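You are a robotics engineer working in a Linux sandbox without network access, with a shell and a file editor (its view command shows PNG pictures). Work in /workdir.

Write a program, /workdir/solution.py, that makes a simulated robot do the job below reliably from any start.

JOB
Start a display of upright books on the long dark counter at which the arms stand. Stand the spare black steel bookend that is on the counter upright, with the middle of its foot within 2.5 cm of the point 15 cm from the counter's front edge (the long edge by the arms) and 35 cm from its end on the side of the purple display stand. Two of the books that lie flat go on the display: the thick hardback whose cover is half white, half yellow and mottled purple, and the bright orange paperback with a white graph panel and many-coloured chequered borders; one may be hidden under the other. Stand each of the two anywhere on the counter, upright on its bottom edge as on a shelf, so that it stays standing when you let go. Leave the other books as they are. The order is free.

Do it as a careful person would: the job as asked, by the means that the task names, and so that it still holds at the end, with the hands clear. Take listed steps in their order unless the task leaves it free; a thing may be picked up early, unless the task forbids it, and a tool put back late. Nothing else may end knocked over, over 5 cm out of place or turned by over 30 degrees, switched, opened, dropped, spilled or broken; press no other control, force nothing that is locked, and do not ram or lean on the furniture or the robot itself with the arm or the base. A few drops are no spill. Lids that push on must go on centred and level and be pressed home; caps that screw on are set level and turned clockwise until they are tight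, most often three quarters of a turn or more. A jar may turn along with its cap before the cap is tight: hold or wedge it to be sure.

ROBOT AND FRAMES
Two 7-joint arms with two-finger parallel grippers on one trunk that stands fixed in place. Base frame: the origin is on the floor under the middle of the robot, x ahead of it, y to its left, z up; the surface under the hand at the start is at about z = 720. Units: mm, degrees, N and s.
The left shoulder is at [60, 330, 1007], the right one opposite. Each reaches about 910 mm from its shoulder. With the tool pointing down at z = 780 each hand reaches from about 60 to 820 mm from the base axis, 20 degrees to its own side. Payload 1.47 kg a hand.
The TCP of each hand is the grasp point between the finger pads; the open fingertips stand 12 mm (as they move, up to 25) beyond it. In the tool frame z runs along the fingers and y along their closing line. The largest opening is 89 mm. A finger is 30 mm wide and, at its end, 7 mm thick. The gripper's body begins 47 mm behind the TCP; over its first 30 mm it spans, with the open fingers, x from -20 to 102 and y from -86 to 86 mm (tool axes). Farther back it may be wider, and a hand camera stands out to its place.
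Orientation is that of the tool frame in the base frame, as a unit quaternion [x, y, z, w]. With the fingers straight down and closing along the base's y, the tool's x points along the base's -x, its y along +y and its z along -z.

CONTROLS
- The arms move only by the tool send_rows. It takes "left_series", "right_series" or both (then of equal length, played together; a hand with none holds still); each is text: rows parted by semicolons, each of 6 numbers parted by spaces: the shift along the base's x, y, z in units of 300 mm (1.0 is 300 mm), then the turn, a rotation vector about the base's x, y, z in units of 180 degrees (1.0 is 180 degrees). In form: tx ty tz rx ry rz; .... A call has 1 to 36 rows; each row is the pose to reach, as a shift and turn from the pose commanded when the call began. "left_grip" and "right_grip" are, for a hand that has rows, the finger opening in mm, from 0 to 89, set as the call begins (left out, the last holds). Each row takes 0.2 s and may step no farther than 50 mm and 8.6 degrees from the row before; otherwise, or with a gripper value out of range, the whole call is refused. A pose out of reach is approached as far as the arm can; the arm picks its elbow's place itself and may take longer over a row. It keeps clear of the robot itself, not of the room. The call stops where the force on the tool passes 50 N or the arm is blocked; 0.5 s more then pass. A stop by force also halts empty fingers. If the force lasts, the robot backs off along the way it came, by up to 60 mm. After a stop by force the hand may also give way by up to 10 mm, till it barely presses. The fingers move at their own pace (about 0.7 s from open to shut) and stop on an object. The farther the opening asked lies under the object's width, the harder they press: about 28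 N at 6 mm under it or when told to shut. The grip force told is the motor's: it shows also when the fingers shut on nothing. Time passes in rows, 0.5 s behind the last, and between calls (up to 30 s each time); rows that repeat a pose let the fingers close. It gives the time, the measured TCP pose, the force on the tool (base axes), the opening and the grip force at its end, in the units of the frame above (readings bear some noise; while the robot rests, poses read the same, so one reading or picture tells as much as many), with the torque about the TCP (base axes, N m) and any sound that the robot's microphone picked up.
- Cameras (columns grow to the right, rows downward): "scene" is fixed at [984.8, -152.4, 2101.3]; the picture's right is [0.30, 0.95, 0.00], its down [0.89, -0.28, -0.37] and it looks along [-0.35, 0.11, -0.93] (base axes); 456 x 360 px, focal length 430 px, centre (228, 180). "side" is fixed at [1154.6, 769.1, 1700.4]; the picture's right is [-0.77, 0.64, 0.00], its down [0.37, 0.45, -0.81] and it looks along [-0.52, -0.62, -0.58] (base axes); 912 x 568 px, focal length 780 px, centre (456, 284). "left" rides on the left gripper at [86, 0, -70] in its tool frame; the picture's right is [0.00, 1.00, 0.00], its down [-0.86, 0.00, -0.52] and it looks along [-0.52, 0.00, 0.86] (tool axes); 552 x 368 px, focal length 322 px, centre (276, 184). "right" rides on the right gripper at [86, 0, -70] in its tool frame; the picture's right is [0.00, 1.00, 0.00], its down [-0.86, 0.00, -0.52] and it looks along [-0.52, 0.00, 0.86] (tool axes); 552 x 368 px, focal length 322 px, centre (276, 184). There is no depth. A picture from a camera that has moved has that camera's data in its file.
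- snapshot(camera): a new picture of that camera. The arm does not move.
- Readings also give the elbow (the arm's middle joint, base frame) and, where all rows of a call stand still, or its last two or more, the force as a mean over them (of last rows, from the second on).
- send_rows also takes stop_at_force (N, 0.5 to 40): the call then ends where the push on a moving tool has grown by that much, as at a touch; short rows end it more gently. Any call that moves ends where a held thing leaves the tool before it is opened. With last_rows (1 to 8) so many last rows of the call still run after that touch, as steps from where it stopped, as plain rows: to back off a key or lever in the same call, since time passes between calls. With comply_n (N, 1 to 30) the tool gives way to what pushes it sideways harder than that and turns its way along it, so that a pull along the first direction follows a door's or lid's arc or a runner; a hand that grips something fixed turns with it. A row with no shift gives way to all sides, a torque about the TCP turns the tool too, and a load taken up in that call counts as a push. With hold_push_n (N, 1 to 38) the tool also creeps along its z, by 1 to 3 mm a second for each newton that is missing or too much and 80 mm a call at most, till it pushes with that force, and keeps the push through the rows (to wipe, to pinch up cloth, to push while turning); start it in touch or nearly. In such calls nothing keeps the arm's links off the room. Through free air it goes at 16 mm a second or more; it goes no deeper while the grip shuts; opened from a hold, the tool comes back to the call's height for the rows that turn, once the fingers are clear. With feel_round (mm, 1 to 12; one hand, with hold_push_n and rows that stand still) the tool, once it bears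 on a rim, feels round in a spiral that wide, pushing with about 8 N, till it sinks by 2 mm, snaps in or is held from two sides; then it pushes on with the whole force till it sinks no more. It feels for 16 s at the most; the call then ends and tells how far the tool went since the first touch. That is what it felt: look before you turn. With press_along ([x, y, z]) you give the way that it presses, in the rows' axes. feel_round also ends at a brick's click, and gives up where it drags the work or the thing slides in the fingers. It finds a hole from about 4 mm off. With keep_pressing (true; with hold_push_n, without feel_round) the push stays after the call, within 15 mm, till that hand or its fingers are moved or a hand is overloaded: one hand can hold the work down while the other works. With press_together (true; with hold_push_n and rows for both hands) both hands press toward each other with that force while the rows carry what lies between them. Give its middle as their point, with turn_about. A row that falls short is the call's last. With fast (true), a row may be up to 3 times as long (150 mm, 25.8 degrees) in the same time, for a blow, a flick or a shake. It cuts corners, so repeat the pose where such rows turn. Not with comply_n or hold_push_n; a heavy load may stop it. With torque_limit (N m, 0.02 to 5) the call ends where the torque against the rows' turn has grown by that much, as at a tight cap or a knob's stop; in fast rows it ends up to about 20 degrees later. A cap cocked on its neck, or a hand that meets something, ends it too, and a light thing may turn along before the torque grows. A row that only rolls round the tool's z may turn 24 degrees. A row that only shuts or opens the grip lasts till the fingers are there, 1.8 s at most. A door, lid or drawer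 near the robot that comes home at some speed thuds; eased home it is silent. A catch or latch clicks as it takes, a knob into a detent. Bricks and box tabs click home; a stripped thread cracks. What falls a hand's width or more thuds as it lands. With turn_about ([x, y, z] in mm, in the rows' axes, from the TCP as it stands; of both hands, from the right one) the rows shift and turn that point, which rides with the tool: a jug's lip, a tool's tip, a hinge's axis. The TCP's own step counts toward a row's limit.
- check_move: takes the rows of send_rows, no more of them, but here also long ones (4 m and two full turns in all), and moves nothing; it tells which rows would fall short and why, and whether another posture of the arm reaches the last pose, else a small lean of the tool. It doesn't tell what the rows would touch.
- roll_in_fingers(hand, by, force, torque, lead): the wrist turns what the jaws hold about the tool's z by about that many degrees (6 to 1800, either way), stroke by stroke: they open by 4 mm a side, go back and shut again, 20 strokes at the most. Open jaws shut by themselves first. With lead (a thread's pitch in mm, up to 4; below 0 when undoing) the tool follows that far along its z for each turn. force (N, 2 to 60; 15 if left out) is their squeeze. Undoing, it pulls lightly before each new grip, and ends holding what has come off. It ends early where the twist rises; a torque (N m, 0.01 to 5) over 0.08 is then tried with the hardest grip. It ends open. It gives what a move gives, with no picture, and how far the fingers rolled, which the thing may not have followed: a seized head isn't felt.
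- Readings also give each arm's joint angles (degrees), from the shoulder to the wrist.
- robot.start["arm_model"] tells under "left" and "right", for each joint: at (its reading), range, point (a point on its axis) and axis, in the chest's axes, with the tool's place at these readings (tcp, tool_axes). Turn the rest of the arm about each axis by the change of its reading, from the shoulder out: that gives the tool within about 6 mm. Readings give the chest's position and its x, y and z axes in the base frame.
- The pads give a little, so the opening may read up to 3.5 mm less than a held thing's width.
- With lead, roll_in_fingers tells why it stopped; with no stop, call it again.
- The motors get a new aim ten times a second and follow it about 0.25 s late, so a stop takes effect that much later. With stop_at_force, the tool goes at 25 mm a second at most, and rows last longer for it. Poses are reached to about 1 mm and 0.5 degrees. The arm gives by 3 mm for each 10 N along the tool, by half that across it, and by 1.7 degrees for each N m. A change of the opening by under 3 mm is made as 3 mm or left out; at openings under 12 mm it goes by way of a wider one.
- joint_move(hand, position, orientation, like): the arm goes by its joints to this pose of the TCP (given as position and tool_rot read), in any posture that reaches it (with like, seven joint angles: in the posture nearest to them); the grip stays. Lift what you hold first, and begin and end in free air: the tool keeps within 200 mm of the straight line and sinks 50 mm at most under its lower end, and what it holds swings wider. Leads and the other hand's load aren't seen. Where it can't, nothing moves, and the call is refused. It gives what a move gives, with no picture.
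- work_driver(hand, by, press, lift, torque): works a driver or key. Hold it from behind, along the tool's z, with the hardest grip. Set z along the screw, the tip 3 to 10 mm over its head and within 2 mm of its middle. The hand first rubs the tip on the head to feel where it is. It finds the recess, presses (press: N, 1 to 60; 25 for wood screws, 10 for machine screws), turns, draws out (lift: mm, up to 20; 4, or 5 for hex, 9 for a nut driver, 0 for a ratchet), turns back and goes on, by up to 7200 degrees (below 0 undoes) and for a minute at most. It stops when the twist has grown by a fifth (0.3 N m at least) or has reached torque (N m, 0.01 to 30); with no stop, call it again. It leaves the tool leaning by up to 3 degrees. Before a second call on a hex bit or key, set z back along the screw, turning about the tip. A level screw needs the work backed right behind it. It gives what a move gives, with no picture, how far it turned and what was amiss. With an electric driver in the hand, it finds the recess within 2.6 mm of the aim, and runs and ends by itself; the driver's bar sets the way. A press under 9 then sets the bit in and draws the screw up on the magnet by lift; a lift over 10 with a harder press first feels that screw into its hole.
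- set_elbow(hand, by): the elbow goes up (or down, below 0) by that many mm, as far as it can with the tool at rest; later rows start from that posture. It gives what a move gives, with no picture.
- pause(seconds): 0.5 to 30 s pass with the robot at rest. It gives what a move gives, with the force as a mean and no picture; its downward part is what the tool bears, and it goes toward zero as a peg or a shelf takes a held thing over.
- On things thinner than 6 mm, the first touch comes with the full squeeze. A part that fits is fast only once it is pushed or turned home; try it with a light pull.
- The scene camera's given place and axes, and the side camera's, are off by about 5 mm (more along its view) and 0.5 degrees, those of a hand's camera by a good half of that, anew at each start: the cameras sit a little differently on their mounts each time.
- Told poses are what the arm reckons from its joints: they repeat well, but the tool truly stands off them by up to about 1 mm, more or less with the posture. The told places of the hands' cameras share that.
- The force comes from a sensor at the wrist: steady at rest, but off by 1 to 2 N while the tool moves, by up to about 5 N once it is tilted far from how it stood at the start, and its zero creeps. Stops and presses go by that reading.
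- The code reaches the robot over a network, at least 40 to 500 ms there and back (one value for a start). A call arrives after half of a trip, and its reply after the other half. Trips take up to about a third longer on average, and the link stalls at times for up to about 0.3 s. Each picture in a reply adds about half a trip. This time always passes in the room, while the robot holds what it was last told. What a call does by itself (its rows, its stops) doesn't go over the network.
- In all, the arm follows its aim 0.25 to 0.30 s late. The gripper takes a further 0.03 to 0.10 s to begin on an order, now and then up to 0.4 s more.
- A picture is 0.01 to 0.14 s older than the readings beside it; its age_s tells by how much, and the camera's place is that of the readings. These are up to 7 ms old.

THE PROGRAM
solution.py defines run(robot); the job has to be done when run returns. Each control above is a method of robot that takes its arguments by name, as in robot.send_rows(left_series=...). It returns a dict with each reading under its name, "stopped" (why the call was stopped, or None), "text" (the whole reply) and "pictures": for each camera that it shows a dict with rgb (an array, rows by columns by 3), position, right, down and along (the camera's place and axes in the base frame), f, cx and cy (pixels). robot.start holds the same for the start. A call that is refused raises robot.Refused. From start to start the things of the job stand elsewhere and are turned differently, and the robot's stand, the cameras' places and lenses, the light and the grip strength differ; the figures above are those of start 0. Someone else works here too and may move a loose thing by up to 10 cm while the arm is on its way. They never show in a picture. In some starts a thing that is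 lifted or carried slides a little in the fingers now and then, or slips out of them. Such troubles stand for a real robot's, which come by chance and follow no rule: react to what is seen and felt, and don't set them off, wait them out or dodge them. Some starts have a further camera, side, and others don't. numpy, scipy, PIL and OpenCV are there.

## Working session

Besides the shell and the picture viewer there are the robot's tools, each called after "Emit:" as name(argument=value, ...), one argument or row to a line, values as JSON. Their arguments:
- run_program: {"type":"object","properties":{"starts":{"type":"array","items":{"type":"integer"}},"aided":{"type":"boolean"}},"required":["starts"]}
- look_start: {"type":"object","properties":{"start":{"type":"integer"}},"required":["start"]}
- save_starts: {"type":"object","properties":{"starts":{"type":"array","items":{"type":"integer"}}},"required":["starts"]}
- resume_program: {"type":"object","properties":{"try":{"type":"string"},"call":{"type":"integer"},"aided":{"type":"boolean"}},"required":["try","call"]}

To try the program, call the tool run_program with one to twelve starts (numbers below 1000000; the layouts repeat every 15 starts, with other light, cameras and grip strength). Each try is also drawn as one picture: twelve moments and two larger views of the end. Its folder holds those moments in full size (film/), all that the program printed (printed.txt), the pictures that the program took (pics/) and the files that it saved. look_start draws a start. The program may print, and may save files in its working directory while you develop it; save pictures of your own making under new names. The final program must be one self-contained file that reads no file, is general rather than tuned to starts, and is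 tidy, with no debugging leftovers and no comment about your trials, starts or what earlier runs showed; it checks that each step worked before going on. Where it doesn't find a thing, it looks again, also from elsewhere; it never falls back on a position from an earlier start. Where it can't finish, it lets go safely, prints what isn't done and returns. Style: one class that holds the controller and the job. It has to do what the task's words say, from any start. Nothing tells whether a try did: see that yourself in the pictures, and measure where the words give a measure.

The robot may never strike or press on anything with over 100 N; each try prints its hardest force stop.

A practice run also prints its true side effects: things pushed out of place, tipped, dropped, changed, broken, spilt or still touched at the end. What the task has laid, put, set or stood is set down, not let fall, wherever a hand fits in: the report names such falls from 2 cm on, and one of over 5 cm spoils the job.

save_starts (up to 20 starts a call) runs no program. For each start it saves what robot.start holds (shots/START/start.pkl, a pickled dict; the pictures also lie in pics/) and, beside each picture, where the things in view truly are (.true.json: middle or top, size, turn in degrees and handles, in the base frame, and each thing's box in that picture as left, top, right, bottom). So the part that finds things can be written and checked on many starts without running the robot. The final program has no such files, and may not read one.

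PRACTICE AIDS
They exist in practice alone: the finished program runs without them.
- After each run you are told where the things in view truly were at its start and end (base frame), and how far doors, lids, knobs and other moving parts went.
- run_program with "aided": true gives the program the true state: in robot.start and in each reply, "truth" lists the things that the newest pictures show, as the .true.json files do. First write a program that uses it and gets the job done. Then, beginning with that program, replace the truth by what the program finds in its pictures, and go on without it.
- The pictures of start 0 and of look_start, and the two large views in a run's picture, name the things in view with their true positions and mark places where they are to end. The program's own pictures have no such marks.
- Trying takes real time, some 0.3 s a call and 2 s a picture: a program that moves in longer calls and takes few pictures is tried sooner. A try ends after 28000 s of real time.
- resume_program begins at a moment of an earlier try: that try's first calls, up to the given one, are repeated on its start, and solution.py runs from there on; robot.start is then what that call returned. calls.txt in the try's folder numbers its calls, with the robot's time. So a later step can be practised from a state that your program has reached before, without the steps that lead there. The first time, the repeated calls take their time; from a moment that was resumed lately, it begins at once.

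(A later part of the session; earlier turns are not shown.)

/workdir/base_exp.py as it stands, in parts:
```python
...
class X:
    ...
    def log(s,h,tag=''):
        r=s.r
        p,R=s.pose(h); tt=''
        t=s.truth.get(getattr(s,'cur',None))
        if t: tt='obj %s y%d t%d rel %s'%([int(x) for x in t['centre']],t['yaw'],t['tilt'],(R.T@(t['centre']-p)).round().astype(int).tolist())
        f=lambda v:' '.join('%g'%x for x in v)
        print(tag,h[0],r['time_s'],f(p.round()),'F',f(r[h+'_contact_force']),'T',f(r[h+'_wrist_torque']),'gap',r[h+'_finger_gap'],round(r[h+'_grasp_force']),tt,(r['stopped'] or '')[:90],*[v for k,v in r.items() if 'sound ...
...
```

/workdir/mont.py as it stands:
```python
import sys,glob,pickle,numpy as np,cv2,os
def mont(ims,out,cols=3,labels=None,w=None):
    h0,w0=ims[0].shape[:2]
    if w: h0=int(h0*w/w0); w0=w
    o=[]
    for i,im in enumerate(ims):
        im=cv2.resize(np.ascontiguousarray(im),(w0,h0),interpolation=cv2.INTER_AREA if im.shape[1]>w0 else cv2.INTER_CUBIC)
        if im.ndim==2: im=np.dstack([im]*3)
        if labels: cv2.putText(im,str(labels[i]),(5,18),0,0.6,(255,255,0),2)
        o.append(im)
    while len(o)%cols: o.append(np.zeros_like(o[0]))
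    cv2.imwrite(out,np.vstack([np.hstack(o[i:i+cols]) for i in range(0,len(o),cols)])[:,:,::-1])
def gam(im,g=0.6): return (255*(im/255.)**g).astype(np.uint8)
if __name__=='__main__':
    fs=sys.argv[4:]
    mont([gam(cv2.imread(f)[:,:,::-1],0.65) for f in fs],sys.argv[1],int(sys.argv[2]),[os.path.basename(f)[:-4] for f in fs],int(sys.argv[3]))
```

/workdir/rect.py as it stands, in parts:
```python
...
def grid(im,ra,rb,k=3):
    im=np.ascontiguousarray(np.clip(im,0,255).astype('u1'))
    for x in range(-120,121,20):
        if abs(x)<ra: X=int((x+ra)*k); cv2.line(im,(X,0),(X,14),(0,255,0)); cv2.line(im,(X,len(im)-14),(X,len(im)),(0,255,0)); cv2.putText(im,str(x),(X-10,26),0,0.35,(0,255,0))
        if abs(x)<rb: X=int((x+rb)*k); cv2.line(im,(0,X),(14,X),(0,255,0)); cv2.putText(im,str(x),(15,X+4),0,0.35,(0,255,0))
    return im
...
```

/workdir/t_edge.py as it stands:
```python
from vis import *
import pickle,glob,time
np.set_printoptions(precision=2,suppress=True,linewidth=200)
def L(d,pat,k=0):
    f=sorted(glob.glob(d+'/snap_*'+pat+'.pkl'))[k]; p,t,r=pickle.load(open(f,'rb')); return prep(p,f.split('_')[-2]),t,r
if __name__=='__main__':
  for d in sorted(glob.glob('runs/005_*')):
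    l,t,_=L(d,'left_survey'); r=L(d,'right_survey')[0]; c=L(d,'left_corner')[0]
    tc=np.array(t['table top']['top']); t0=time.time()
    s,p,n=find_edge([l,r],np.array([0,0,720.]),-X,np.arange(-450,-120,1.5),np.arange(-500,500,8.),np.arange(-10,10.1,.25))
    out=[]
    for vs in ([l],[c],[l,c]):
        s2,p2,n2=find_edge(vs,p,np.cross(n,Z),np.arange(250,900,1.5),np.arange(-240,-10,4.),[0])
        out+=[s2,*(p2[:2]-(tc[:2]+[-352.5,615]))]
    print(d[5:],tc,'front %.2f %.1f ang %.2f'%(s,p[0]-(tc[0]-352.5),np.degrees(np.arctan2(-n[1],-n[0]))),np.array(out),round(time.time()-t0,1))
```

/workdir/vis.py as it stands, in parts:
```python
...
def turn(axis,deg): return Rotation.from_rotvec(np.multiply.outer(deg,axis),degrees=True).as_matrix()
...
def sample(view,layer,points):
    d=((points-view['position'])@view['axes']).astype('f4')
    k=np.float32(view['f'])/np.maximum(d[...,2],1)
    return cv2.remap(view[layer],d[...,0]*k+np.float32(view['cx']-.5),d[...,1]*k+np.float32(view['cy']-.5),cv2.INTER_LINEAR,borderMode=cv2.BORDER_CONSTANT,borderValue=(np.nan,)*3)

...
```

View /workdir/v/a.png

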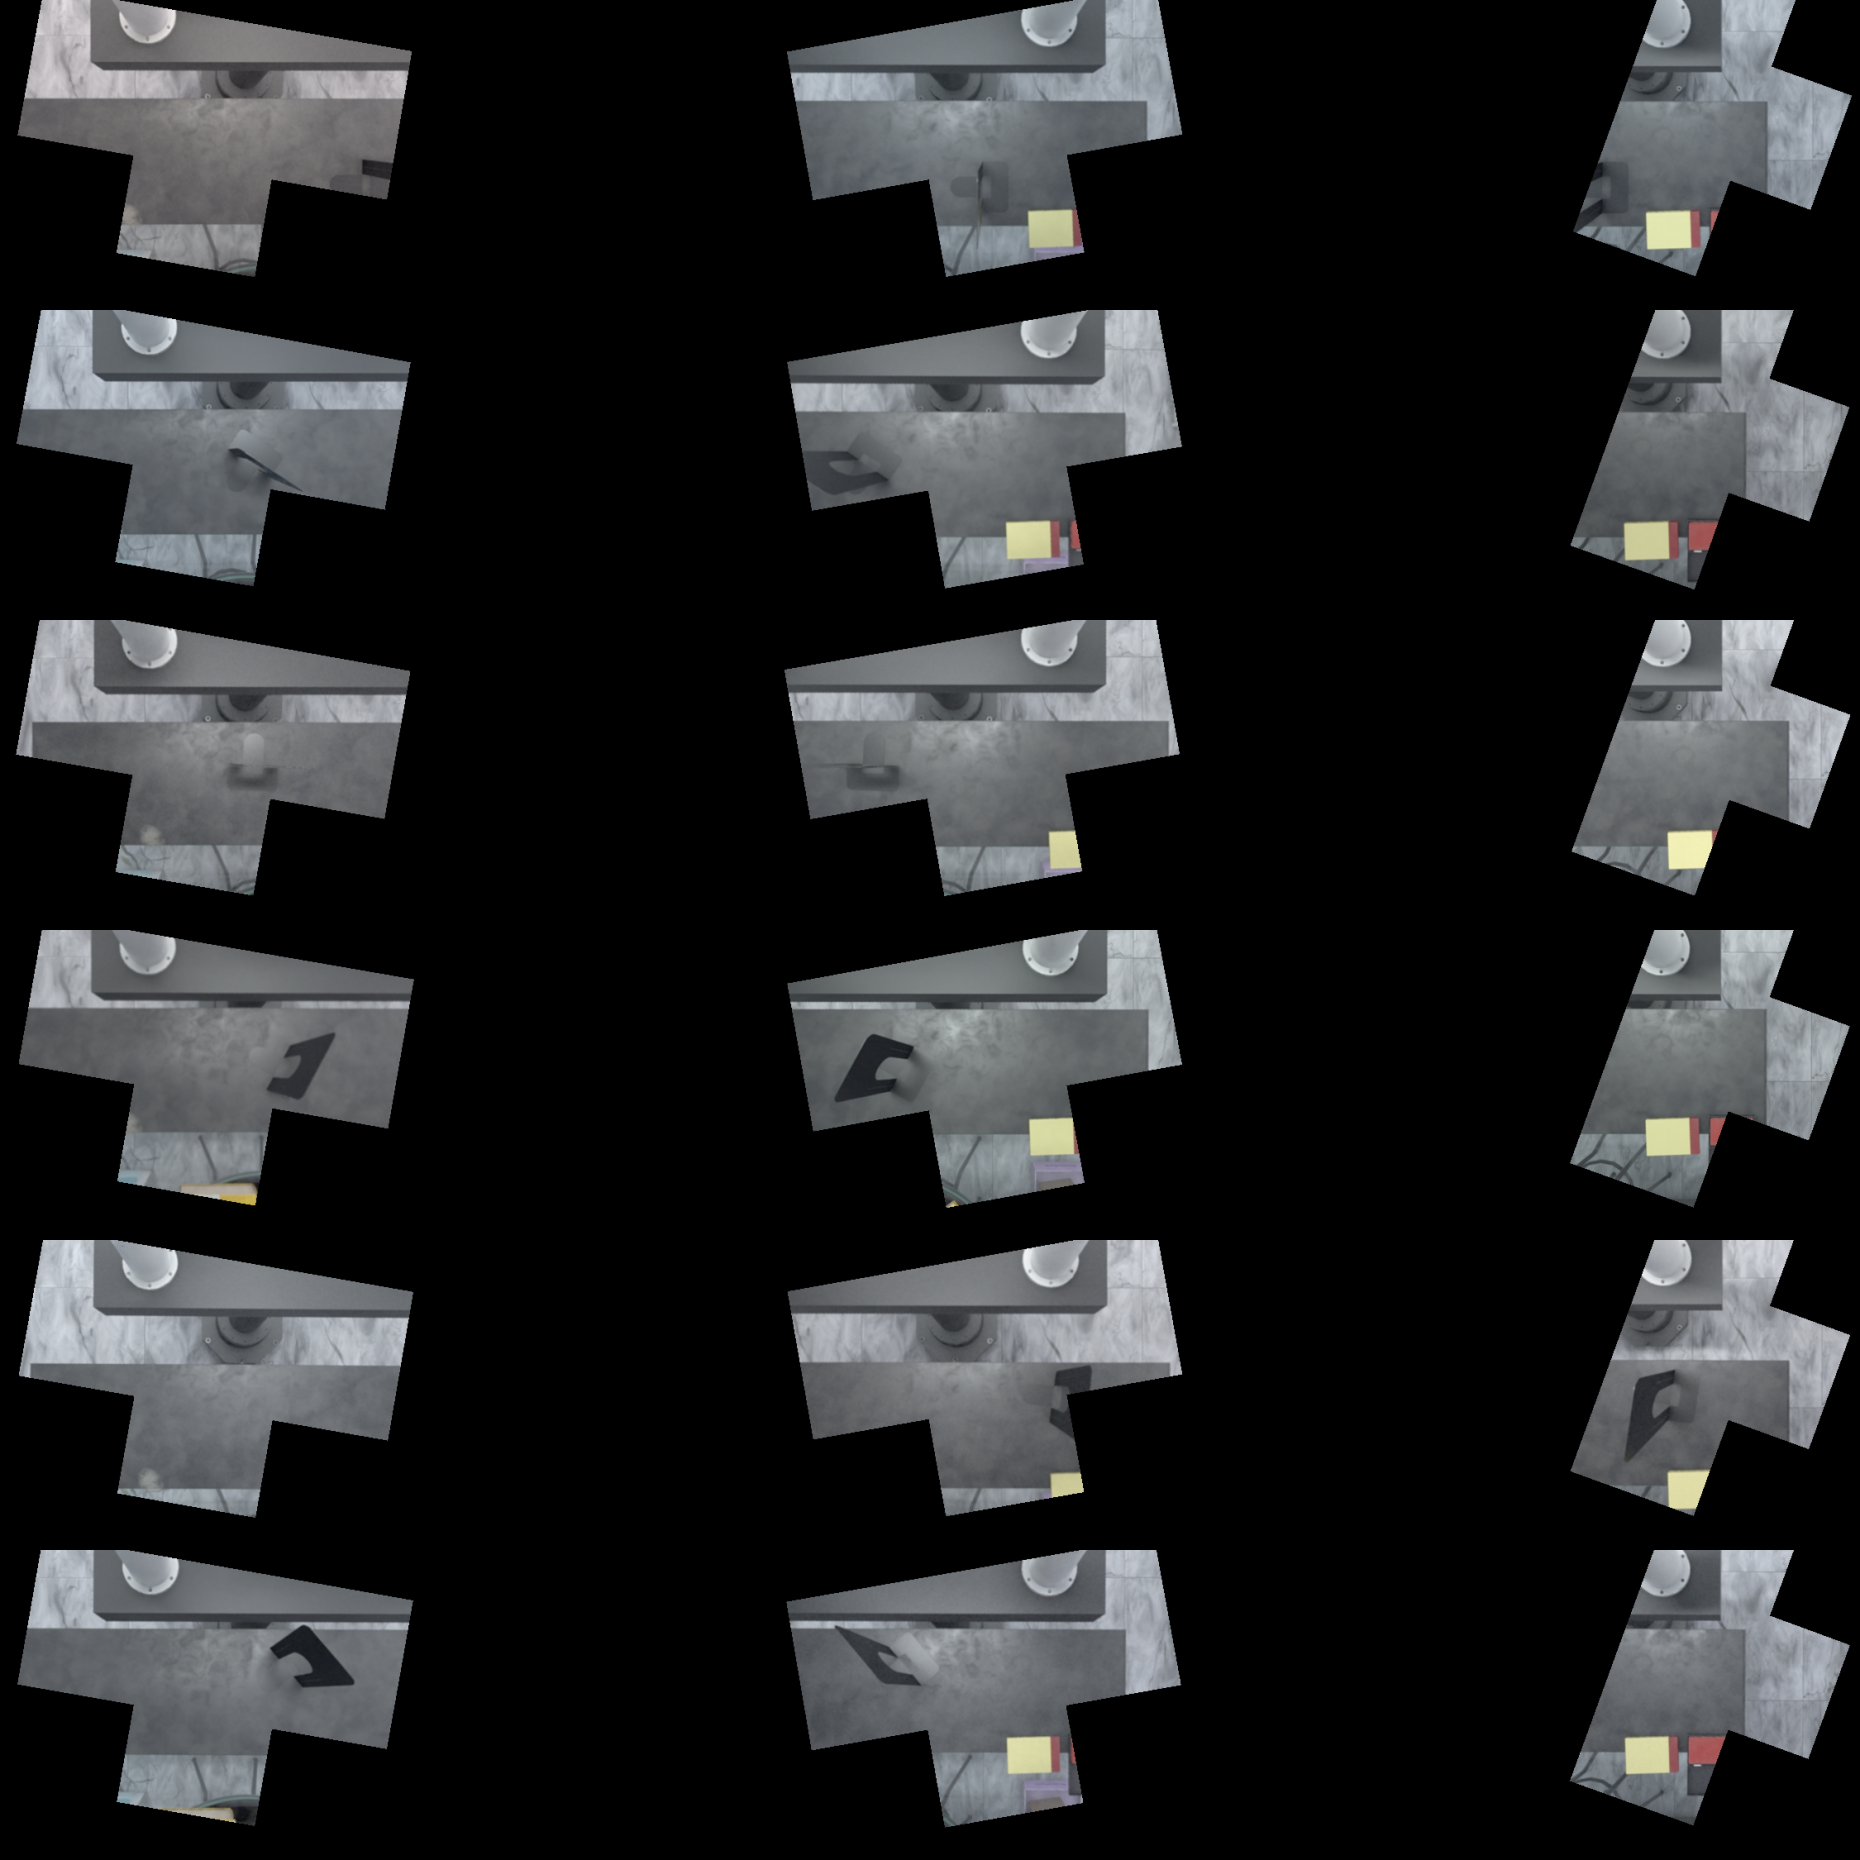

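```bash
cd /workdir && cat > t2.py <<'EOF'
from t_edge import *
d='runs/005_start10'
l,t,_=L(d,'left_survey'); r=L(d,'right_survey')[0]
offsets=np.arange(-400,-120,3.); along=np.arange(-500,500,8.); n=-X
pts=720*Z+offsets[:,None,None]*n+along[:,None]*np.cross(Z,n)
for v in (l,r):
  s=np.clip(sample(v,'grey',pts+4*n)-sample(v,'grey',pts-4*n),-.4,.4)
  print(np.nanmean(s,1)); print(np.isfinite(s).sum(1))
EOF
python t2.py
```

```text
[-0.02 -0.01 -0.01 -0.    0.01  0.03  0.04  0.04  0.04  0.04  0.04  0.03  0.01  0.   -0.01  0.01  0.03  0.07  0.07  0.05  0.01  0.01  0.02  0.03  0.03  0.02  0.01  0.01  0.02  0.02  0.02  0.02  0.03
  0.03  0.02  0.02  0.01  0.    0.01  0.02  0.01  0.01  0.01  0.01  0.01  0.    0.    0.   -0.   -0.01 -0.02  0.07  0.14  0.15  0.05  0.01  0.    0.01  0.01  0.   -0.01 -0.01 -0.01 -0.    0.01  0.01
  0.   -0.01 -0.01 -0.01 -0.   -0.   -0.01 -0.07 -0.31 -0.31 -0.32 -0.13 -0.03 -0.03  0.26  0.37  0.38  0.24 -0.01 -0.   -0.01 -0.01 -0.   -0.01 -0.01 -0.01 -0.01 -0.01]
[ 80  79  79  79  79  79  79  79  79  79  79  80  83  85  87  90  92  94  96  96  96  96  96  96  96  96  96  96  97  97  97  97  97  97  97  97  97  97  97  97  97  97  97  98  98  98  98  98  98
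  98  98  98  98  98  98  98  98  98  99  99  99  99  99  99  99  99  99  99  99  99  99  99  99  99 100 100 100 100 100 100 100 100 100 100 100 100 100 100 100 101 101 101 101  99]
[-0.03 -0.02 -0.    0.01  0.03  0.04  0.04  0.04  0.04  0.03  0.02  0.02  0.02  0.04  0.05  0.05  0.05  0.05  0.04  0.02  0.01  0.01  0.02  0.01  0.01  0.01  0.01  0.01  0.01  0.01  0.01  0.01  0.01
  0.01  0.01  0.01 -0.   -0.   -0.    0.01 -0.   -0.01 -0.02 -0.01  0.    0.    0.   -0.   -0.01 -0.    0.11  0.15  0.16  0.06  0.02  0.01  0.    0.01  0.   -0.01 -0.02 -0.01 -0.    0.   -0.   -0.01
 -0.01 -0.01 -0.01 -0.    0.   -0.01 -0.27 -0.3  -0.31 -0.28 -0.03 -0.04  0.16  0.36  0.38  0.32  0.01 -0.02 -0.02 -0.02 -0.02 -0.01 -0.01 -0.01 -0.02 -0.02 -0.03 -0.01]
[78 78 78 79 79 79 79 79 79 79 79 81 83 85 87 89 91 93 94 94 94 94 94 94 94 94 94 94 94 94 94 94 94 95 95 95 95 95 95 95 95 95 95 95 95 95 95 95 96 96 96 96 96 96 96 96 96 96 96 96 96 96 96 96 97 97
 97 97 97 97 97 97 97 97 97 97 97 97 97 98 98 98 98 98 98 98 98 98 98 98 98 98 97 95]
```

```bash
cd /workdir && python - <<'EOF'
from rect import *
ims=[grid(np.load(f'cover{k}.npy'),95,125) for k in (0,1)]
mont(ims,'v/a.png',2)
def m(k,a0,a1,b0,b1):
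    M=np.load(f'cover{k}.npy'); return M[int((b0+125)*3):int((b1+125)*3),int((a0+95)*3):int((a1+95)*3)].mean((0,1)).round()
for r in [(-70,0,-100,50),(5,68,-100,-60),(5,68,-60,-32),(5,68,-25,35),(5,68,38,100),(-62,-14,55,78),(-60,-30,58,72)]: print(0,r,m(0,*r))
for r in [(-70,-62,-90,90),(-35,50,-92,-83),(-60,55,-73,-29),(-55,50,-10,50),(20,60,69,89),(-75,70,-107,-103),(-75,70,100,105),(-80,-77,-90,90),(72,77,-90,90)]: print(1,r,m(1,*r))
EOF
```

```text
0 (-70, 0, -100, 50) [153. 166. 163.]
0 (5, 68, -100, -60) [178. 146.  44.]
0 (5, 68, -60, -32) [160. 126.  46.]
0 (5, 68, -25, 35) [96. 93. 95.]
0 (5, 68, 38, 100) [79. 71. 65.]
0 (-62, -14, 55, 78) [111. 118. 123.]
0 (-60, -30, 58, 72) [100. 106. 111.]
1 (-70, -62, -90, 90) [152. 111.  13.]
1 (-35, 50, -92, -83) [79. 75. 67.]
1 (-60, 55, -73, -29) [158. 115.  18.]
1 (-55, 50, -10, 50) [140. 150. 147.]
1 (20, 60, 69, 89) [124. 130. 133.]
1 (-75, 70, -107, -103) [145. 138.  96.]
1 (-75, 70, 100, 105) [121. 114.  79.]
1 (-80, -77, -90, 90) [41. 32. 27.]
1 (72, 77, -90, 90) [47. 36. 33.]
```

View /workdir/v/a.png

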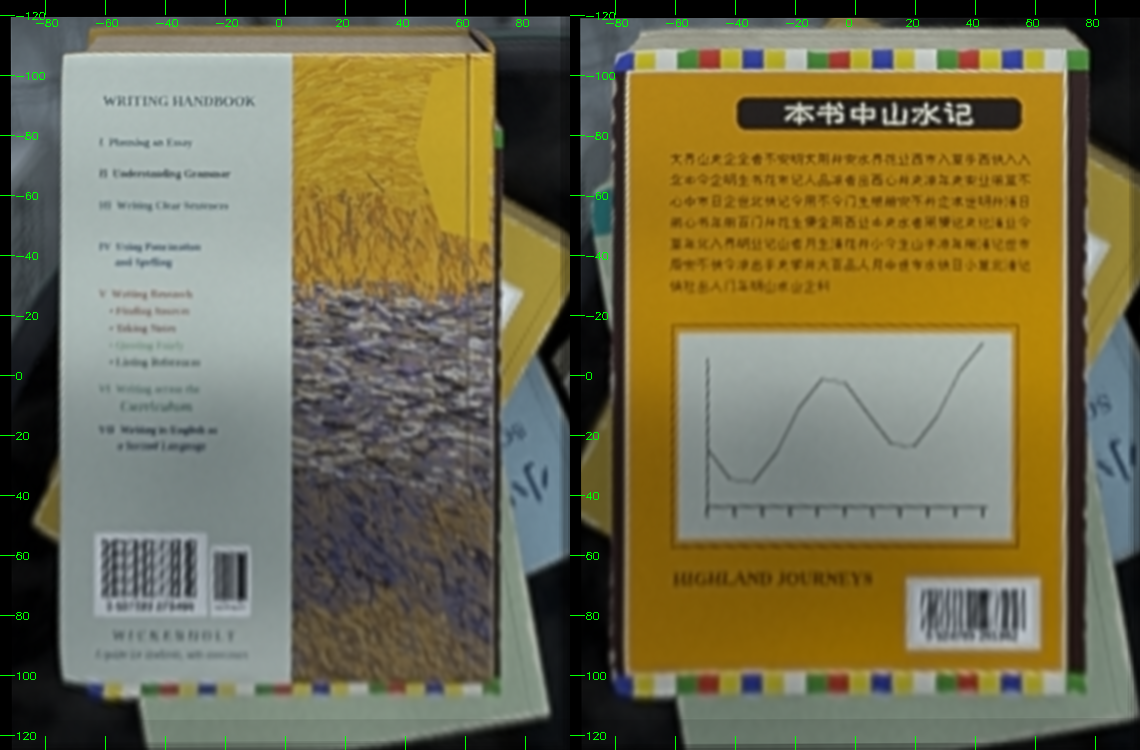

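```bash
cd /workdir && cat >> vis.py <<'EOF'
from scipy.optimize import minimize
LEVEL=np.array([Y,Z,X]).T
WHITE,YELLOW,ORANGE=(165,172,170),(180,143,45),(170,122,15)
BOOKS={'hardback':dict(size=(148,212,38),cover=[(-74,4,-106,106,WHITE),(4,74,-106,-27,YELLOW),(4,74,-27,39,(105,100,103)),(4,74,39,106,(95,85,80)),(-59,-28,59,76,(105,110,115)),(-20,-11,63,77,(80,82,86))]),
 'paperback':dict(size=(160,216,29),cover=[(-80,80,-108,108,(50,38,35)),(-76,72,-108,108,ORANGE),(-80,80,-108,-102,(140,132,92)),(-80,80,101,108,(140,132,92)),(-38,57,-93,-82,(75,70,62)),(-59,54,-13,57,WHITE),(18,64,69,93,(145,150,153))])}
def tones(rgb):
    r,g,b=np.moveaxis(np.log(rgb+15),-1,0)
    return np.stack([g,(r+g)/2-b,r-g],-1).astype('f4')
def template(book,px):
    w,l,_=book['size']; im=np.zeros((l,w,3),'f4')
    for a0,a1,b0,b1,c in book['cover']: im[b0+l//2:b1+l//2,a0+w//2:a1+w//2]=c
    n=(w//px,l//px)
    t=tones(cv2.resize(cv2.GaussianBlur(im,(0,0),px/2),n,interpolation=cv2.INTER_AREA))
    a,b=np.meshgrid(*[(np.arange(k)+.5-k/2)*s/k for k,s in zip(n,(w,l))])
    return t,np.stack([a,0*a,b],-1)
def search_cover(view,book,origin,frame,reach,angles):
    t,_=template(book,4); r=np.arange(-reach-110,reach+111,4.); a,b=np.meshgrid(r,r); pts=np.stack([a,0*a,b],-1)
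    best=(-1,None,None)
    for ang in angles:
        F=frame@turn(Y,ang)
        im=tones(np.nan_to_num(sample(view,'rgb',origin+pts@F.T),nan=60))
        im+=np.float32(.03)*(np.indices(im.shape).sum(0)%2).astype('f4')
        _,s,_,(u,v)=cv2.minMaxLoc(cv2.matchTemplate(im,t,cv2.TM_CCOEFF_NORMED))
        if s>best[0]: best=(s,origin+F@[r[0]+4*(u+(t.shape[1]-1)/2),0,r[0]+4*(v+(t.shape[0]-1)/2)],F)
    return best
def cover_score(views,t,pts):
    out=[]
    for v in views:
        im=tones(sample(v,'rgb',pts)); ok=np.isfinite(im).all(-1)
        if ok.mean()<.3: out.append(0); continue
        p,q=im[ok]-im[ok].mean(0),t[ok]-t[ok].mean(0)
        out.append((p*q).sum()/np.sqrt((p*p).sum()*(q*q).sum()+1e-6)*min(1,ok.mean()/.7))
    return np.mean(out)
def fit_cover(views,book,origin,frame,free):
    t,pts=template(book,2)
    def pose(x):
        q=np.zeros(6); q[free]=x
        return origin+frame@q[:3],frame@Rotation.from_rotvec(q[3:]/100).as_matrix()
    def cost(x):
        o,F=pose(x); return -cover_score(views,t,o+pts@F.T)
    n=len(free); res=minimize(cost,np.zeros(n),method='Nelder-Mead',options=dict(initial_simplex=np.r_[np.zeros((1,n)),8*np.eye(n)],xatol=.2,fatol=1e-4))
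    return -res.fun,*pose(res.x)
EOF
cat > t_bk.py <<'EOF'
from t_edge import *
NM={'hardback':'writing handbook hardback','paperback':'highland journeys paperback'}
def err(res,t,k):
    s,o,F=res[:3]; b=t[NM[k]]; c=np.r_[b['centre'][:2],b['foot_top_z'][0]+BOOKS[k]['size'][2]]
    return '%.2f (%5.1f %5.1f %5.1f |%5.1f)'%(s,*(o-c),np.degrees(np.arctan2(F[1,2],F[0,2]))-(b['yaw']-90))
for d in sorted(glob.glob('runs/005_*')):
  for i,k in enumerate(BOOKS):
    sc,t,_=L(d,'scene_stack',i); st=L(d,'right_stack',i)[0]; bk=L(d,'right_book',i)[0]; t0=time.time()
    ok=[q for q in BOOKS if q!=k][0]
    r0=search_cover(sc,BOOKS[k],np.array([600,0,820.]),LEVEL,600,np.arange(0,360,10))
    ro=search_cover(sc,BOOKS[ok],np.array([600,0,820.]),LEVEL,600,np.arange(0,360,10))
    r1=search_cover(st,BOOKS[k],np.array([700,-100,820.]),LEVEL,300,np.arange(0,360,10))
    r1o=search_cover(st,BOOKS[ok],np.array([700,-100,820.]),LEVEL,300,np.arange(0,360,10))
    t1=time.time()
    r2=fit_cover([st],BOOKS[k],*r1[1:],[0,1,2,4])
    r3=fit_cover([st,bk],BOOKS[k],*r2[1:],[0,1,2,4])
    o=r3[1].copy(); o[2]=(850,812)[i]
    r4=fit_cover([bk],BOOKS[k],o,r3[2],[0,2,4])
    print(d[14:].ljust(2),k[0],'scene',err(r0,t,k),'other %.2f %.2f'%(ro[0],r1o[0]),'st %.2f'%r1[0],err(r2,t,k),err(r3,t,k),err(r4,t,k),'%.1f %.1f'%(t1-t0,time.time()-t1))
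EOF
python t_bk.py
```

```text
0  h scene 0.91 (  1.0  -3.0 -30.0 |  0.0) other 0.37 0.32 st 0.95 0.95 (  1.9  -5.2 -10.1 |  0.0) 0.95 ( -1.5  -4.9  -6.8 | -0.2) 0.94 ( -6.2  -4.9   0.0 | -0.0) 2.9 0.5
0  p scene 0.89 (  6.0  -2.0   8.0 |  0.0) other 0.85 0.82 st 0.89 0.91 ( -1.2  -4.9  -3.0 | -0.1) 0.91 ( -4.1  -4.2  -1.0 | -0.2) 0.93 ( -5.4  -3.8   0.0 | -0.2) 2.9 0.4
1  h scene 0.94 ( -3.0 -21.0 -30.0 |  0.0) other 0.36 0.35 st 0.95 0.95 (  8.8  -1.9 -15.8 |  0.1) 0.95 (  2.8  -0.5  -8.6 |  0.1) 0.93 ( -2.8  -0.1   0.0 |  0.7) 2.9 0.7
1  p scene 0.90 (  6.0   4.0   8.0 |  0.0) other 0.74 0.85 st 0.85 0.92 (  4.4  -0.1  -8.0 |  0.1) 0.92 (  2.3   0.6  -5.8 |  0.1) 0.90 ( -1.7   1.0   0.0 |  0.0) 3.1 0.5
10 h scene 0.78 (-19.0  -5.0 -30.0 |  0.0) other 0.35 0.31 st 0.96 0.96 ( 16.0  -2.4 -20.1 | -0.0) 0.95 ( 12.4  -2.7 -17.2 | -0.2) 0.89 (  1.4  -2.4   0.0 |  1.1) 3.0 0.5
10 p scene 0.85 ( -2.0  -8.0   8.0 |  0.0) other 0.67 0.82 st 0.84 0.91 ( 11.9  -3.1 -11.6 |  0.0) 0.92 (  9.4  -2.8  -9.5 |  0.1) 0.85 (  2.9  -2.7   0.0 | -0.2) 3.1 0.5
12 h scene 0.81 ( -5.0  -1.0 -30.0 |  0.0) other 0.34 0.31 st 0.96 0.96 ( 20.6  -3.9 -14.7 | -0.3) 0.95 ( 13.2  -4.1  -8.4 | -0.4) 0.93 (  6.5  -3.7   0.0 | -0.0) 2.9 0.6
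12 p scene 0.83 ( 12.0  -4.0   8.0 |  0.0) other 0.63 0.79 st 0.89 0.91 ( 12.7  -5.2  -1.9 | -0.5) 0.90 ( 10.1  -4.2  -1.5 | -0.3) 0.92 (  7.8  -3.4   0.0 | -0.4) 3.1 0.5
14 h scene 0.86 (-15.0  -9.0 -30.0 |  0.0) other 0.32 0.34 st 0.95 0.95 (  9.4  -4.5 -18.0 | -0.1) 0.95 (  3.6  -2.3 -10.2 | -0.0) 0.91 ( -2.3  -1.5   0.0 |  0.7) 3.0 0.5
14 p scene 0.83 (  6.0 -12.0   8.0 |  0.0) other 0.68 0.86 st 0.84 0.91 (  5.8  -2.1 -10.1 | -0.1) 0.92 (  3.8  -1.2  -7.8 | -0.1) 0.88 ( -1.2  -1.0   0.0 | -0.2) 3.0 0.4
2  h scene 0.85 (-11.0  -1.0 -30.0 |  0.0) other 0.32 0.34 st 0.95 0.95 (  9.9  -7.7 -16.7 | -0.1) 0.94 (  5.1  -5.3 -10.2 | -0.1) 0.90 ( -0.5  -3.8   0.0 |  0.7) 3.0 0.5
2  p scene 0.83 ( 14.0  -8.0   8.0 |  0.0) other 0.67 0.85 st 0.83 0.92 (  7.2  -6.8 -11.1 | -0.0) 0.91 (  5.0  -4.8  -8.4 | -0.0) 0.86 ( -0.3  -3.8   0.0 | -0.3) 3.0 0.4
3  h scene 0.92 ( -7.0   7.0 -30.0 |  0.0) other 0.36 0.35 st 0.95 0.95 (  2.8  -4.6 -10.2 |  0.0) 0.95 ( -1.2  -3.5  -5.4 | -0.1) 0.93 ( -4.4  -3.4   0.0 |  0.3) 2.9 0.5
3  p scene 0.90 ( -2.0   8.0   8.0 |  0.0) other 0.81 0.86 st 0.87 0.91 (  0.5  -3.7  -4.3 |  0.0) 0.92 ( -1.6  -2.9  -2.6 | -0.0) 0.92 ( -3.6  -2.5   0.0 | -0.0) 2.9 0.4
4  h scene 0.80 (-21.0  -7.0 -30.0 |  0.0) other 0.34 0.34 st 0.96 0.96 (  8.8  -6.5 -26.7 | -0.4) 0.95 (  2.4  -5.1 -17.0 | -0.3) 0.91 ( -7.8  -4.1   0.0 |  0.5) 2.9 0.5
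4  p scene 0.84 ( -4.0   2.0   8.0 |  0.0) other 0.72 0.83 st 0.85 0.90 (  1.1  -5.9  -9.3 |  0.0) 0.90 ( -0.8  -4.4  -8.0 |  0.0) 0.86 ( -6.4  -3.5   0.0 | -0.1) 2.9 0.4
6  h scene 0.95 ( -9.0 -49.0 -30.0 |  0.0) other 0.36 0.32 st 0.94 0.96 ( 19.0   4.7 -21.5 | -0.1) 0.95 (  6.5   2.2  -8.6 |  0.1) 0.93 (  0.1   1.3   0.0 |  0.5) 2.9 0.5
6  p scene 0.93 (  0.0   8.0   8.0 |  0.0) other 0.82 0.80 st 0.86 0.90 (  8.2   4.3  -7.6 | -0.4) 0.91 (  5.3   2.9  -5.2 | -0.0) 0.90 (  1.5   2.2   0.0 | -0.1) 2.7 0.5
7  h scene 0.95 (-11.0 -13.0 -30.0 |  0.0) other 0.36 0.31 st 0.96 0.96 ( 11.0   1.7 -22.2 |  0.3) 0.95 (  5.6   0.2 -15.1 |  0.3) 0.90 ( -2.9  -0.4   0.0 |  1.1) 2.8 0.4
7  p scene 0.88 ( -6.0  16.0   8.0 |  0.0) other 0.82 0.82 st 0.82 0.91 (  5.9   0.7 -12.6 |  0.4) 0.92 (  3.8   0.1 -10.1 |  0.3) 0.85 ( -2.6  -0.3   0.0 |  0.3) 2.4 0.4
8  h scene 0.93 (-37.0  21.0 -30.0 |  0.0) other 0.33 0.33 st 0.95 0.96 (  8.9  -0.7 -18.5 | -0.4) 0.95 (  4.8  -0.1 -11.5 | -0.4) 0.94 ( -1.5   0.0   0.0 |  0.1) 2.3 0.5
8  p scene 0.89 (  0.0   2.0   8.0 |  0.0) other 0.77 0.82 st 0.86 0.92 (  3.5  -0.3  -6.3 | -0.3) 0.92 (  2.1   0.3  -4.5 | -0.3) 0.91 ( -0.7   0.9   0.0 | -0.3) 2.6 0.4
9  h scene 0.80 ( -9.0  11.0 -30.0 |  0.0) other 0.36 0.36 st 0.95 0.95 (  4.1  -2.8 -11.8 | -0.6) 0.95 ( -0.2  -1.1  -4.2 | -0.4) 0.94 ( -2.5  -1.0   0.0 | -0.2) 2.6 0.4
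9  p scene 0.85 ( 12.0   0.0   8.0 |  0.0) other 0.70 0.84 st 0.89 0.92 (  0.4  -0.4  -1.0 | -0.2) 0.92 ( -1.3   0.2   0.3 | -0.3) 0.93 ( -1.6   0.3   0.0 | -0.2) 2.7 0.4
```

```bash
cd /workdir && python - <<'EOF'
s=open('vis.py').read()
s=s.replace("    t,pts=template(book,2)\n","    t,pts=[a[2:-2,2:-2] for a in template(book,2)]\n")
open('vis.py','w').write(s)
EOF
cat > t_bk2.py <<'EOF'
from t_edge import *
from mont import *
src=open('t_bk.py').read(); exec(src[:src.index('for d in')])
ims=[];lab=[]
def crop(v,k,o,F):
    a,b=np.meshgrid(np.arange(-110,110.),np.arange(-130,130.)); return gam(np.nan_to_num(sample(v,'rgb',o+np.stack([a,0*a,b],-1)@F.T)))
for d in sorted(glob.glob('runs/005_*')):
  for i,k in enumerate(BOOKS):
    st,t,_=L(d,'right_stack',i); bk=L(d,'right_book',i)[0]
    r1=search_cover(st,BOOKS[k],np.array([700,-100,820.]),LEVEL,300,np.arange(0,360,10))
    r2=fit_cover([st],BOOKS[k],*r1[1:],[0,1,2,4])
    r3=fit_cover([st,bk],BOOKS[k],*r2[1:],[0,1,2,4])
    o=r3[1].copy(); o[2]=(850,812)[i]
    r4=fit_cover([bk],BOOKS[k],o,r3[2],[0,2,4])
    x=''
    if i==1:
        f=search_cover(st,BOOKS['hardback'],np.array([700,-100,820.]),LEVEL,300,np.arange(0,360,10)); f=fit_cover([st],BOOKS['hardback'],*f[1:],[0,1,2,4]); x='false %.2f z%.0f'%(f[0],f[1][2]); ims.append(crop(st,k,*f[1:])); lab.append(x)
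    print(d[14:].ljust(2),k[0],err(r2,t,k),err(r3,t,k),err(r4,t,k),x)
mont(ims,'v/a.png',6,lab)
EOF
python t_bk2.py
```

```text
0  h 0.96 ( -9.0  -4.3   3.1 | -0.2) 0.95 ( -8.6  -4.3   2.5 | -0.3) 0.95 ( -7.3  -4.4   0.0 | -0.5) 
0  p 0.92 ( -0.7  -4.3  -3.6 | -0.2) 0.92 ( -4.1  -3.6  -1.1 | -0.2) 0.94 ( -5.3  -3.3   0.0 | -0.2) false 0.84 z693
1  h 0.95 ( -2.7   0.7  -1.9 |  0.0) 0.95 ( -1.9   0.3  -2.9 | -0.0) 0.95 ( -3.6   0.0   0.0 | -0.1) 
1  p 0.92 (  5.2   0.4  -8.8 |  0.0) 0.93 (  2.4   1.2  -6.0 | -0.0) 0.91 ( -1.6   1.1   0.0 | -0.0) false 0.86 z823
10 h 0.96 (  4.0  -3.5  -5.6 | -0.2) 0.95 (  4.3  -3.0  -6.5 | -0.3) 0.95 (  0.1  -2.8   0.0 | -0.3) 
10 p 0.92 ( 12.8  -2.4 -12.6 | -0.3) 0.92 (  9.5  -2.3  -9.7 | -0.2) 0.86 (  3.0  -2.4   0.0 | -0.1) false 0.82 z799
12 h 0.96 (  5.6  -5.0   1.1 | -0.4) 0.95 (  5.5  -4.0   0.2 | -0.6) 0.95 (  5.2  -3.4   0.0 | -0.7) 
12 p 0.91 ( 14.1  -4.7  -3.3 | -0.4) 0.90 (  9.6  -3.7  -1.0 | -0.3) 0.93 (  7.7  -3.0   0.0 | -0.5) false 0.86 z282
14 h 0.95 ( -0.9  -2.0  -5.5 | -0.2) 0.95 ( -1.4  -1.6  -4.2 | -0.2) 0.95 ( -3.4  -1.7   0.0 | -0.2) 
14 p 0.91 (  6.8  -1.5 -11.4 | -0.2) 0.92 (  4.1  -0.6  -8.2 | -0.3) 0.88 ( -1.1  -0.8   0.0 | -0.2) false 0.86 z813
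2  h 0.95 ( -0.5  -5.1  -4.2 | -0.3) 0.95 ( -0.8  -4.4  -2.7 | -0.3) 0.95 ( -1.7  -4.1   0.0 | -0.3) 
2  p 0.92 (  8.1  -6.3 -12.3 | -0.1) 0.92 (  5.6  -4.4  -9.3 | -0.1) 0.86 (  0.0  -3.6   0.0 | -0.1) false 0.86 z822
3  h 0.95 ( -6.6  -2.4   1.0 | -0.0) 0.95 ( -5.5  -2.8  -0.3 | -0.2) 0.95 ( -5.6  -3.0   0.0 | -0.3) 
3  p 0.92 (  1.2  -3.2  -5.2 | -0.1) 0.93 ( -1.5  -2.3  -2.9 | -0.1) 0.93 ( -3.6  -2.2   0.0 | -0.1) false 0.85 z812
4  h 0.96 ( -4.0  -5.4  -6.3 | -0.4) 0.95 ( -5.9  -4.4  -4.4 | -0.4) 0.95 ( -8.9  -3.8   0.0 | -0.4) 
4  p 0.90 (  1.6  -5.1  -9.9 | -0.1) 0.91 ( -0.7  -3.8  -8.3 | -0.1) 0.87 ( -6.2  -3.3   0.0 | -0.0) false 0.86 z702
6  h 0.97 ( -1.3   3.0  -0.0 | -0.1) 0.95 (  0.2   2.2  -1.6 | -0.2) 0.95 ( -0.9   1.5   0.0 | -0.2) 
6  p 0.90 ( 10.0   4.8  -9.6 | -0.4) 0.91 (  5.2   3.7  -5.3 | -0.4) 0.90 (  1.5   2.7   0.0 | -0.1) false 0.87 z301
7  h 0.96 ( -1.4   0.3  -6.7 |  0.2) 0.96 ( -1.1  -0.1  -6.3 |  0.1) 0.95 ( -4.1  -0.4   0.0 |  0.1) 
7  p 0.91 (  6.8   1.3 -13.7 |  0.1) 0.92 (  3.8   0.6 -10.1 |  0.3) 0.86 ( -2.4  -0.0   0.0 |  0.3) false 0.83 z797
8  h 0.96 ( -1.9   0.1  -2.0 | -0.5) 0.96 ( -2.4   0.2  -0.8 | -0.5) 0.95 ( -2.6   0.4   0.0 | -0.5) 
8  p 0.92 (  3.8   0.3  -6.8 | -0.4) 0.93 (  2.2   1.0  -4.7 | -0.4) 0.92 ( -0.6   1.1   0.0 | -0.3) false 0.85 z716
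9  h 0.96 ( -6.2   0.2   4.1 | -0.5) 0.95 ( -5.1  -0.3   2.5 | -0.5) 0.95 ( -3.6  -0.5   0.0 | -0.6) 
9  p 0.92 (  0.8   0.1  -1.7 | -0.4) 0.93 ( -1.2   0.7   0.1 | -0.4) 0.94 ( -1.6   0.9   0.0 | -0.2) false 0.83 z787
```

View /workdir/v/a.png

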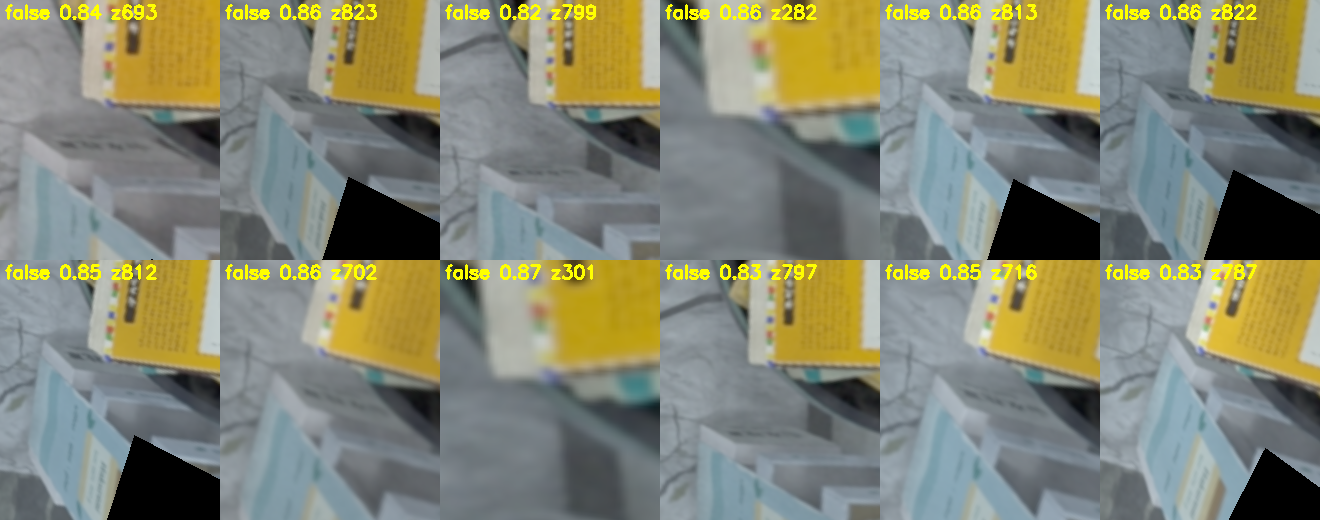

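```bash
cd /workdir && for w in 1.7 2.5; do sed -i "s/return np.stack(\[[0-9.*]*g,/return np.stack([$w*g,/" vis.py; grep -n "np.stack(\[.*g," vis.py; python t_bk2.py | cut -c1-8,37-200 | awk '{printf "%s\n",$0}' | head -12; done; python t_bk.py | cut -c1-75
```

```text
84:    return np.stack([1.7*g,(r+g)/2-b,r-g],-1).astype('f4')
0  h 0.9 0.93 ( -9.1  -4.4   3.2 | -0.2) 0.93 ( -6.9  -4.3   0.0 | -0.5) 
0  p 0.9 0.91 ( -4.6  -3.3  -0.4 | -0.3) 0.91 ( -5.2  -3.0   0.0 | -0.2) false 0.71 z815
1  h 0.9 0.93 ( -2.5   0.3  -2.1 |  0.0) 0.94 ( -3.6   0.0   0.0 | -0.1) 
1  p 0.9 0.92 (  1.9   1.7  -5.3 | -0.0) 0.89 ( -1.5   1.3   0.0 | -0.1) false 0.78 z817
10 h 0.9 0.94 (  3.8  -3.1  -5.7 | -0.2) 0.93 ( -0.2  -2.6   0.0 | -0.3) 
10 p 0.9 0.91 (  8.9  -1.8  -8.9 | -0.2) 0.84 (  3.3  -2.3   0.0 | -0.1) false 0.70 z803
12 h 0.9 0.93 (  5.9  -4.1   0.3 | -0.4) 0.92 (  5.5  -3.4   0.0 | -0.8) 
12 p 0.9 0.89 (  8.8  -3.6  -0.1 | -0.4) 0.90 (  7.8  -2.8   0.0 | -0.4) false 0.80 z274
14 h 0.9 0.93 ( -1.8  -1.6  -3.7 | -0.2) 0.94 ( -3.4  -1.6   0.0 | -0.2) 
14 p 0.9 0.91 (  3.5  -0.1  -7.5 | -0.2) 0.87 ( -0.9  -0.7   0.0 | -0.2) false 0.77 z815
2  h 0.9 0.93 ( -1.0  -4.5  -2.6 | -0.2) 0.93 ( -2.0  -4.0   0.0 | -0.4) 
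2  p 0.9 0.90 (  5.2  -4.0  -8.7 | -0.2) 0.85 (  0.3  -3.5   0.0 | -0.1) false 0.77 z823
84:    return np.stack([2.5*g,(r+g)/2-b,r-g],-1).astype('f4')
0  h 0.9 0.92 ( -9.4  -4.5   3.7 | -0.1) 0.92 ( -6.5  -4.5   0.0 | -0.5) 
0  p 0.9 0.89 ( -4.8  -3.0  -0.1 | -0.3) 0.88 ( -5.2  -2.7   0.0 | -0.2) false 0.41 z746
1  h 0.9 0.92 ( -3.0   0.2  -1.4 |  0.2) 0.93 ( -3.5   0.1   0.0 | -0.0) 
1  p 0.9 0.90 (  1.7   2.0  -5.0 | -0.0) 0.87 ( -1.5   1.4   0.0 | -0.0) false 0.51 z832
10 h 0.9 0.93 (  3.5  -3.1  -5.2 | -0.1) 0.92 ( -0.3  -2.6   0.0 | -0.3) 
10 p 0.9 0.89 (  8.6  -1.6  -8.6 | -0.2) 0.81 (  3.5  -2.3   0.0 | -0.1) false 0.71 z823
12 h 0.9 0.92 (  6.2  -4.3   0.3 | -0.4) 0.91 (  5.8  -3.4   0.0 | -0.8) 
12 p 0.9 0.87 (  8.5  -3.5   0.2 | -0.4) 0.87 (  7.8  -2.5   0.0 | -0.5) false 0.71 z775
14 h 0.9 0.92 ( -1.9  -1.7  -3.4 | -0.1) 0.93 ( -3.5  -1.6   0.0 | -0.2) 
14 p 0.9 0.90 (  3.3   0.2  -7.1 | -0.2) 0.85 ( -0.9  -0.7   0.0 | -0.2) false 0.69 z819
2  h 0.9 0.92 ( -1.3  -4.5  -2.6 | -0.1) 0.92 ( -2.2  -3.9   0.0 | -0.4) 
2  p 0.9 0.88 (  4.9  -3.6  -8.1 | -0.2) 0.83 (  0.5  -3.5   0.0 | -0.1) false 0.69 z824
0  h scene 0.90 (  1.0  -3.0 -30.0 |  0.0) other 0.51 0.40 st 0.91 0.93 (-1
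0  p scene 0.85 (  6.0  -2.0   8.0 |  0.0) other 0.75 0.70 st 0.87 0.91 ( -
1  h scene 0.91 ( -3.0 -21.0 -30.0 |  0.0) other 0.48 0.44 st 0.90 0.92 ( -
1  p scene 0.87 (  6.0   4.0   8.0 |  0.0) other 0.75 0.71 st 0.82 0.91 (  
10 h scene 0.82 (-11.0  -5.0 -30.0 |  0.0) other 0.49 0.46 st 0.93 0.94 (  
10 p scene 0.83 ( -2.0  -8.0   8.0 |  0.0) other 0.76 0.72 st 0.82 0.90 ( 1
12 h scene 0.86 ( -1.0  -1.0 -30.0 |  0.0) other 0.49 0.39 st 0.93 0.94 (  
12 p scene 0.81 (  8.0  -4.0   8.0 |  0.0) other 0.76 0.68 st 0.88 0.91 ( 1
14 h scene 0.75 (-11.0  -9.0 -30.0 |  0.0) other 0.48 0.39 st 0.90 0.92 ( -
14 p scene 0.77 (  6.0 -12.0   8.0 |  0.0) other 0.73 0.74 st 0.81 0.90 (  
2  h scene 0.73 (-503.0 -241.0 -30.0 |  0.0) other 0.47 0.45 st 0.90 0.92 (
2  p scene 0.79 ( 14.0  -8.0   8.0 |  0.0) other 0.78 0.69 st 0.79 0.91 (  
3  h scene 0.90 ( -7.0   7.0 -30.0 |  0.0) other 0.52 0.39 st 0.90 0.92 (-1
3  p scene 0.86 ( -2.0   8.0   8.0 |  0.0) other 0.74 0.73 st 0.84 0.91 ( -
4  h scene 0.85 (-21.0  -7.0 -30.0 |  0.0) other 0.49 0.45 st 0.94 0.94 ( -
4  p scene 0.78 ( -4.0   2.0   8.0 |  0.0) other 0.75 0.73 st 0.79 0.89 (  
6  h scene 0.94 ( -5.0 -49.0 -30.0 |  0.0) other 0.48 0.41 st 0.91 0.95 ( -
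6  p scene 0.91 (  0.0   8.0   8.0 |  0.0) other 0.74 0.69 st 0.85 0.90 (  
7  h scene 0.93 (-11.0 -13.0 -30.0 |  0.0) other 0.46 0.41 st 0.93 0.94 ( -
7  p scene 0.86 ( -6.0  16.0   8.0 |  0.0) other 0.73 0.72 st 0.79 0.90 (  
8  h scene 0.90 (-37.0  17.0 -30.0 |  0.0) other 0.49 0.41 st 0.93 0.94 ( -
8  p scene 0.84 (  0.0   2.0   8.0 |  0.0) other 0.74 0.72 st 0.81 0.90 (  
9  h scene 0.85 ( -5.0  11.0 -30.0 |  0.0) other 0.47 0.37 st 0.92 0.94 ( -
9  p scene 0.78 ( 12.0   0.0   8.0 |  0.0) other 0.77 0.75 st 0.87 0.90 ( -
```

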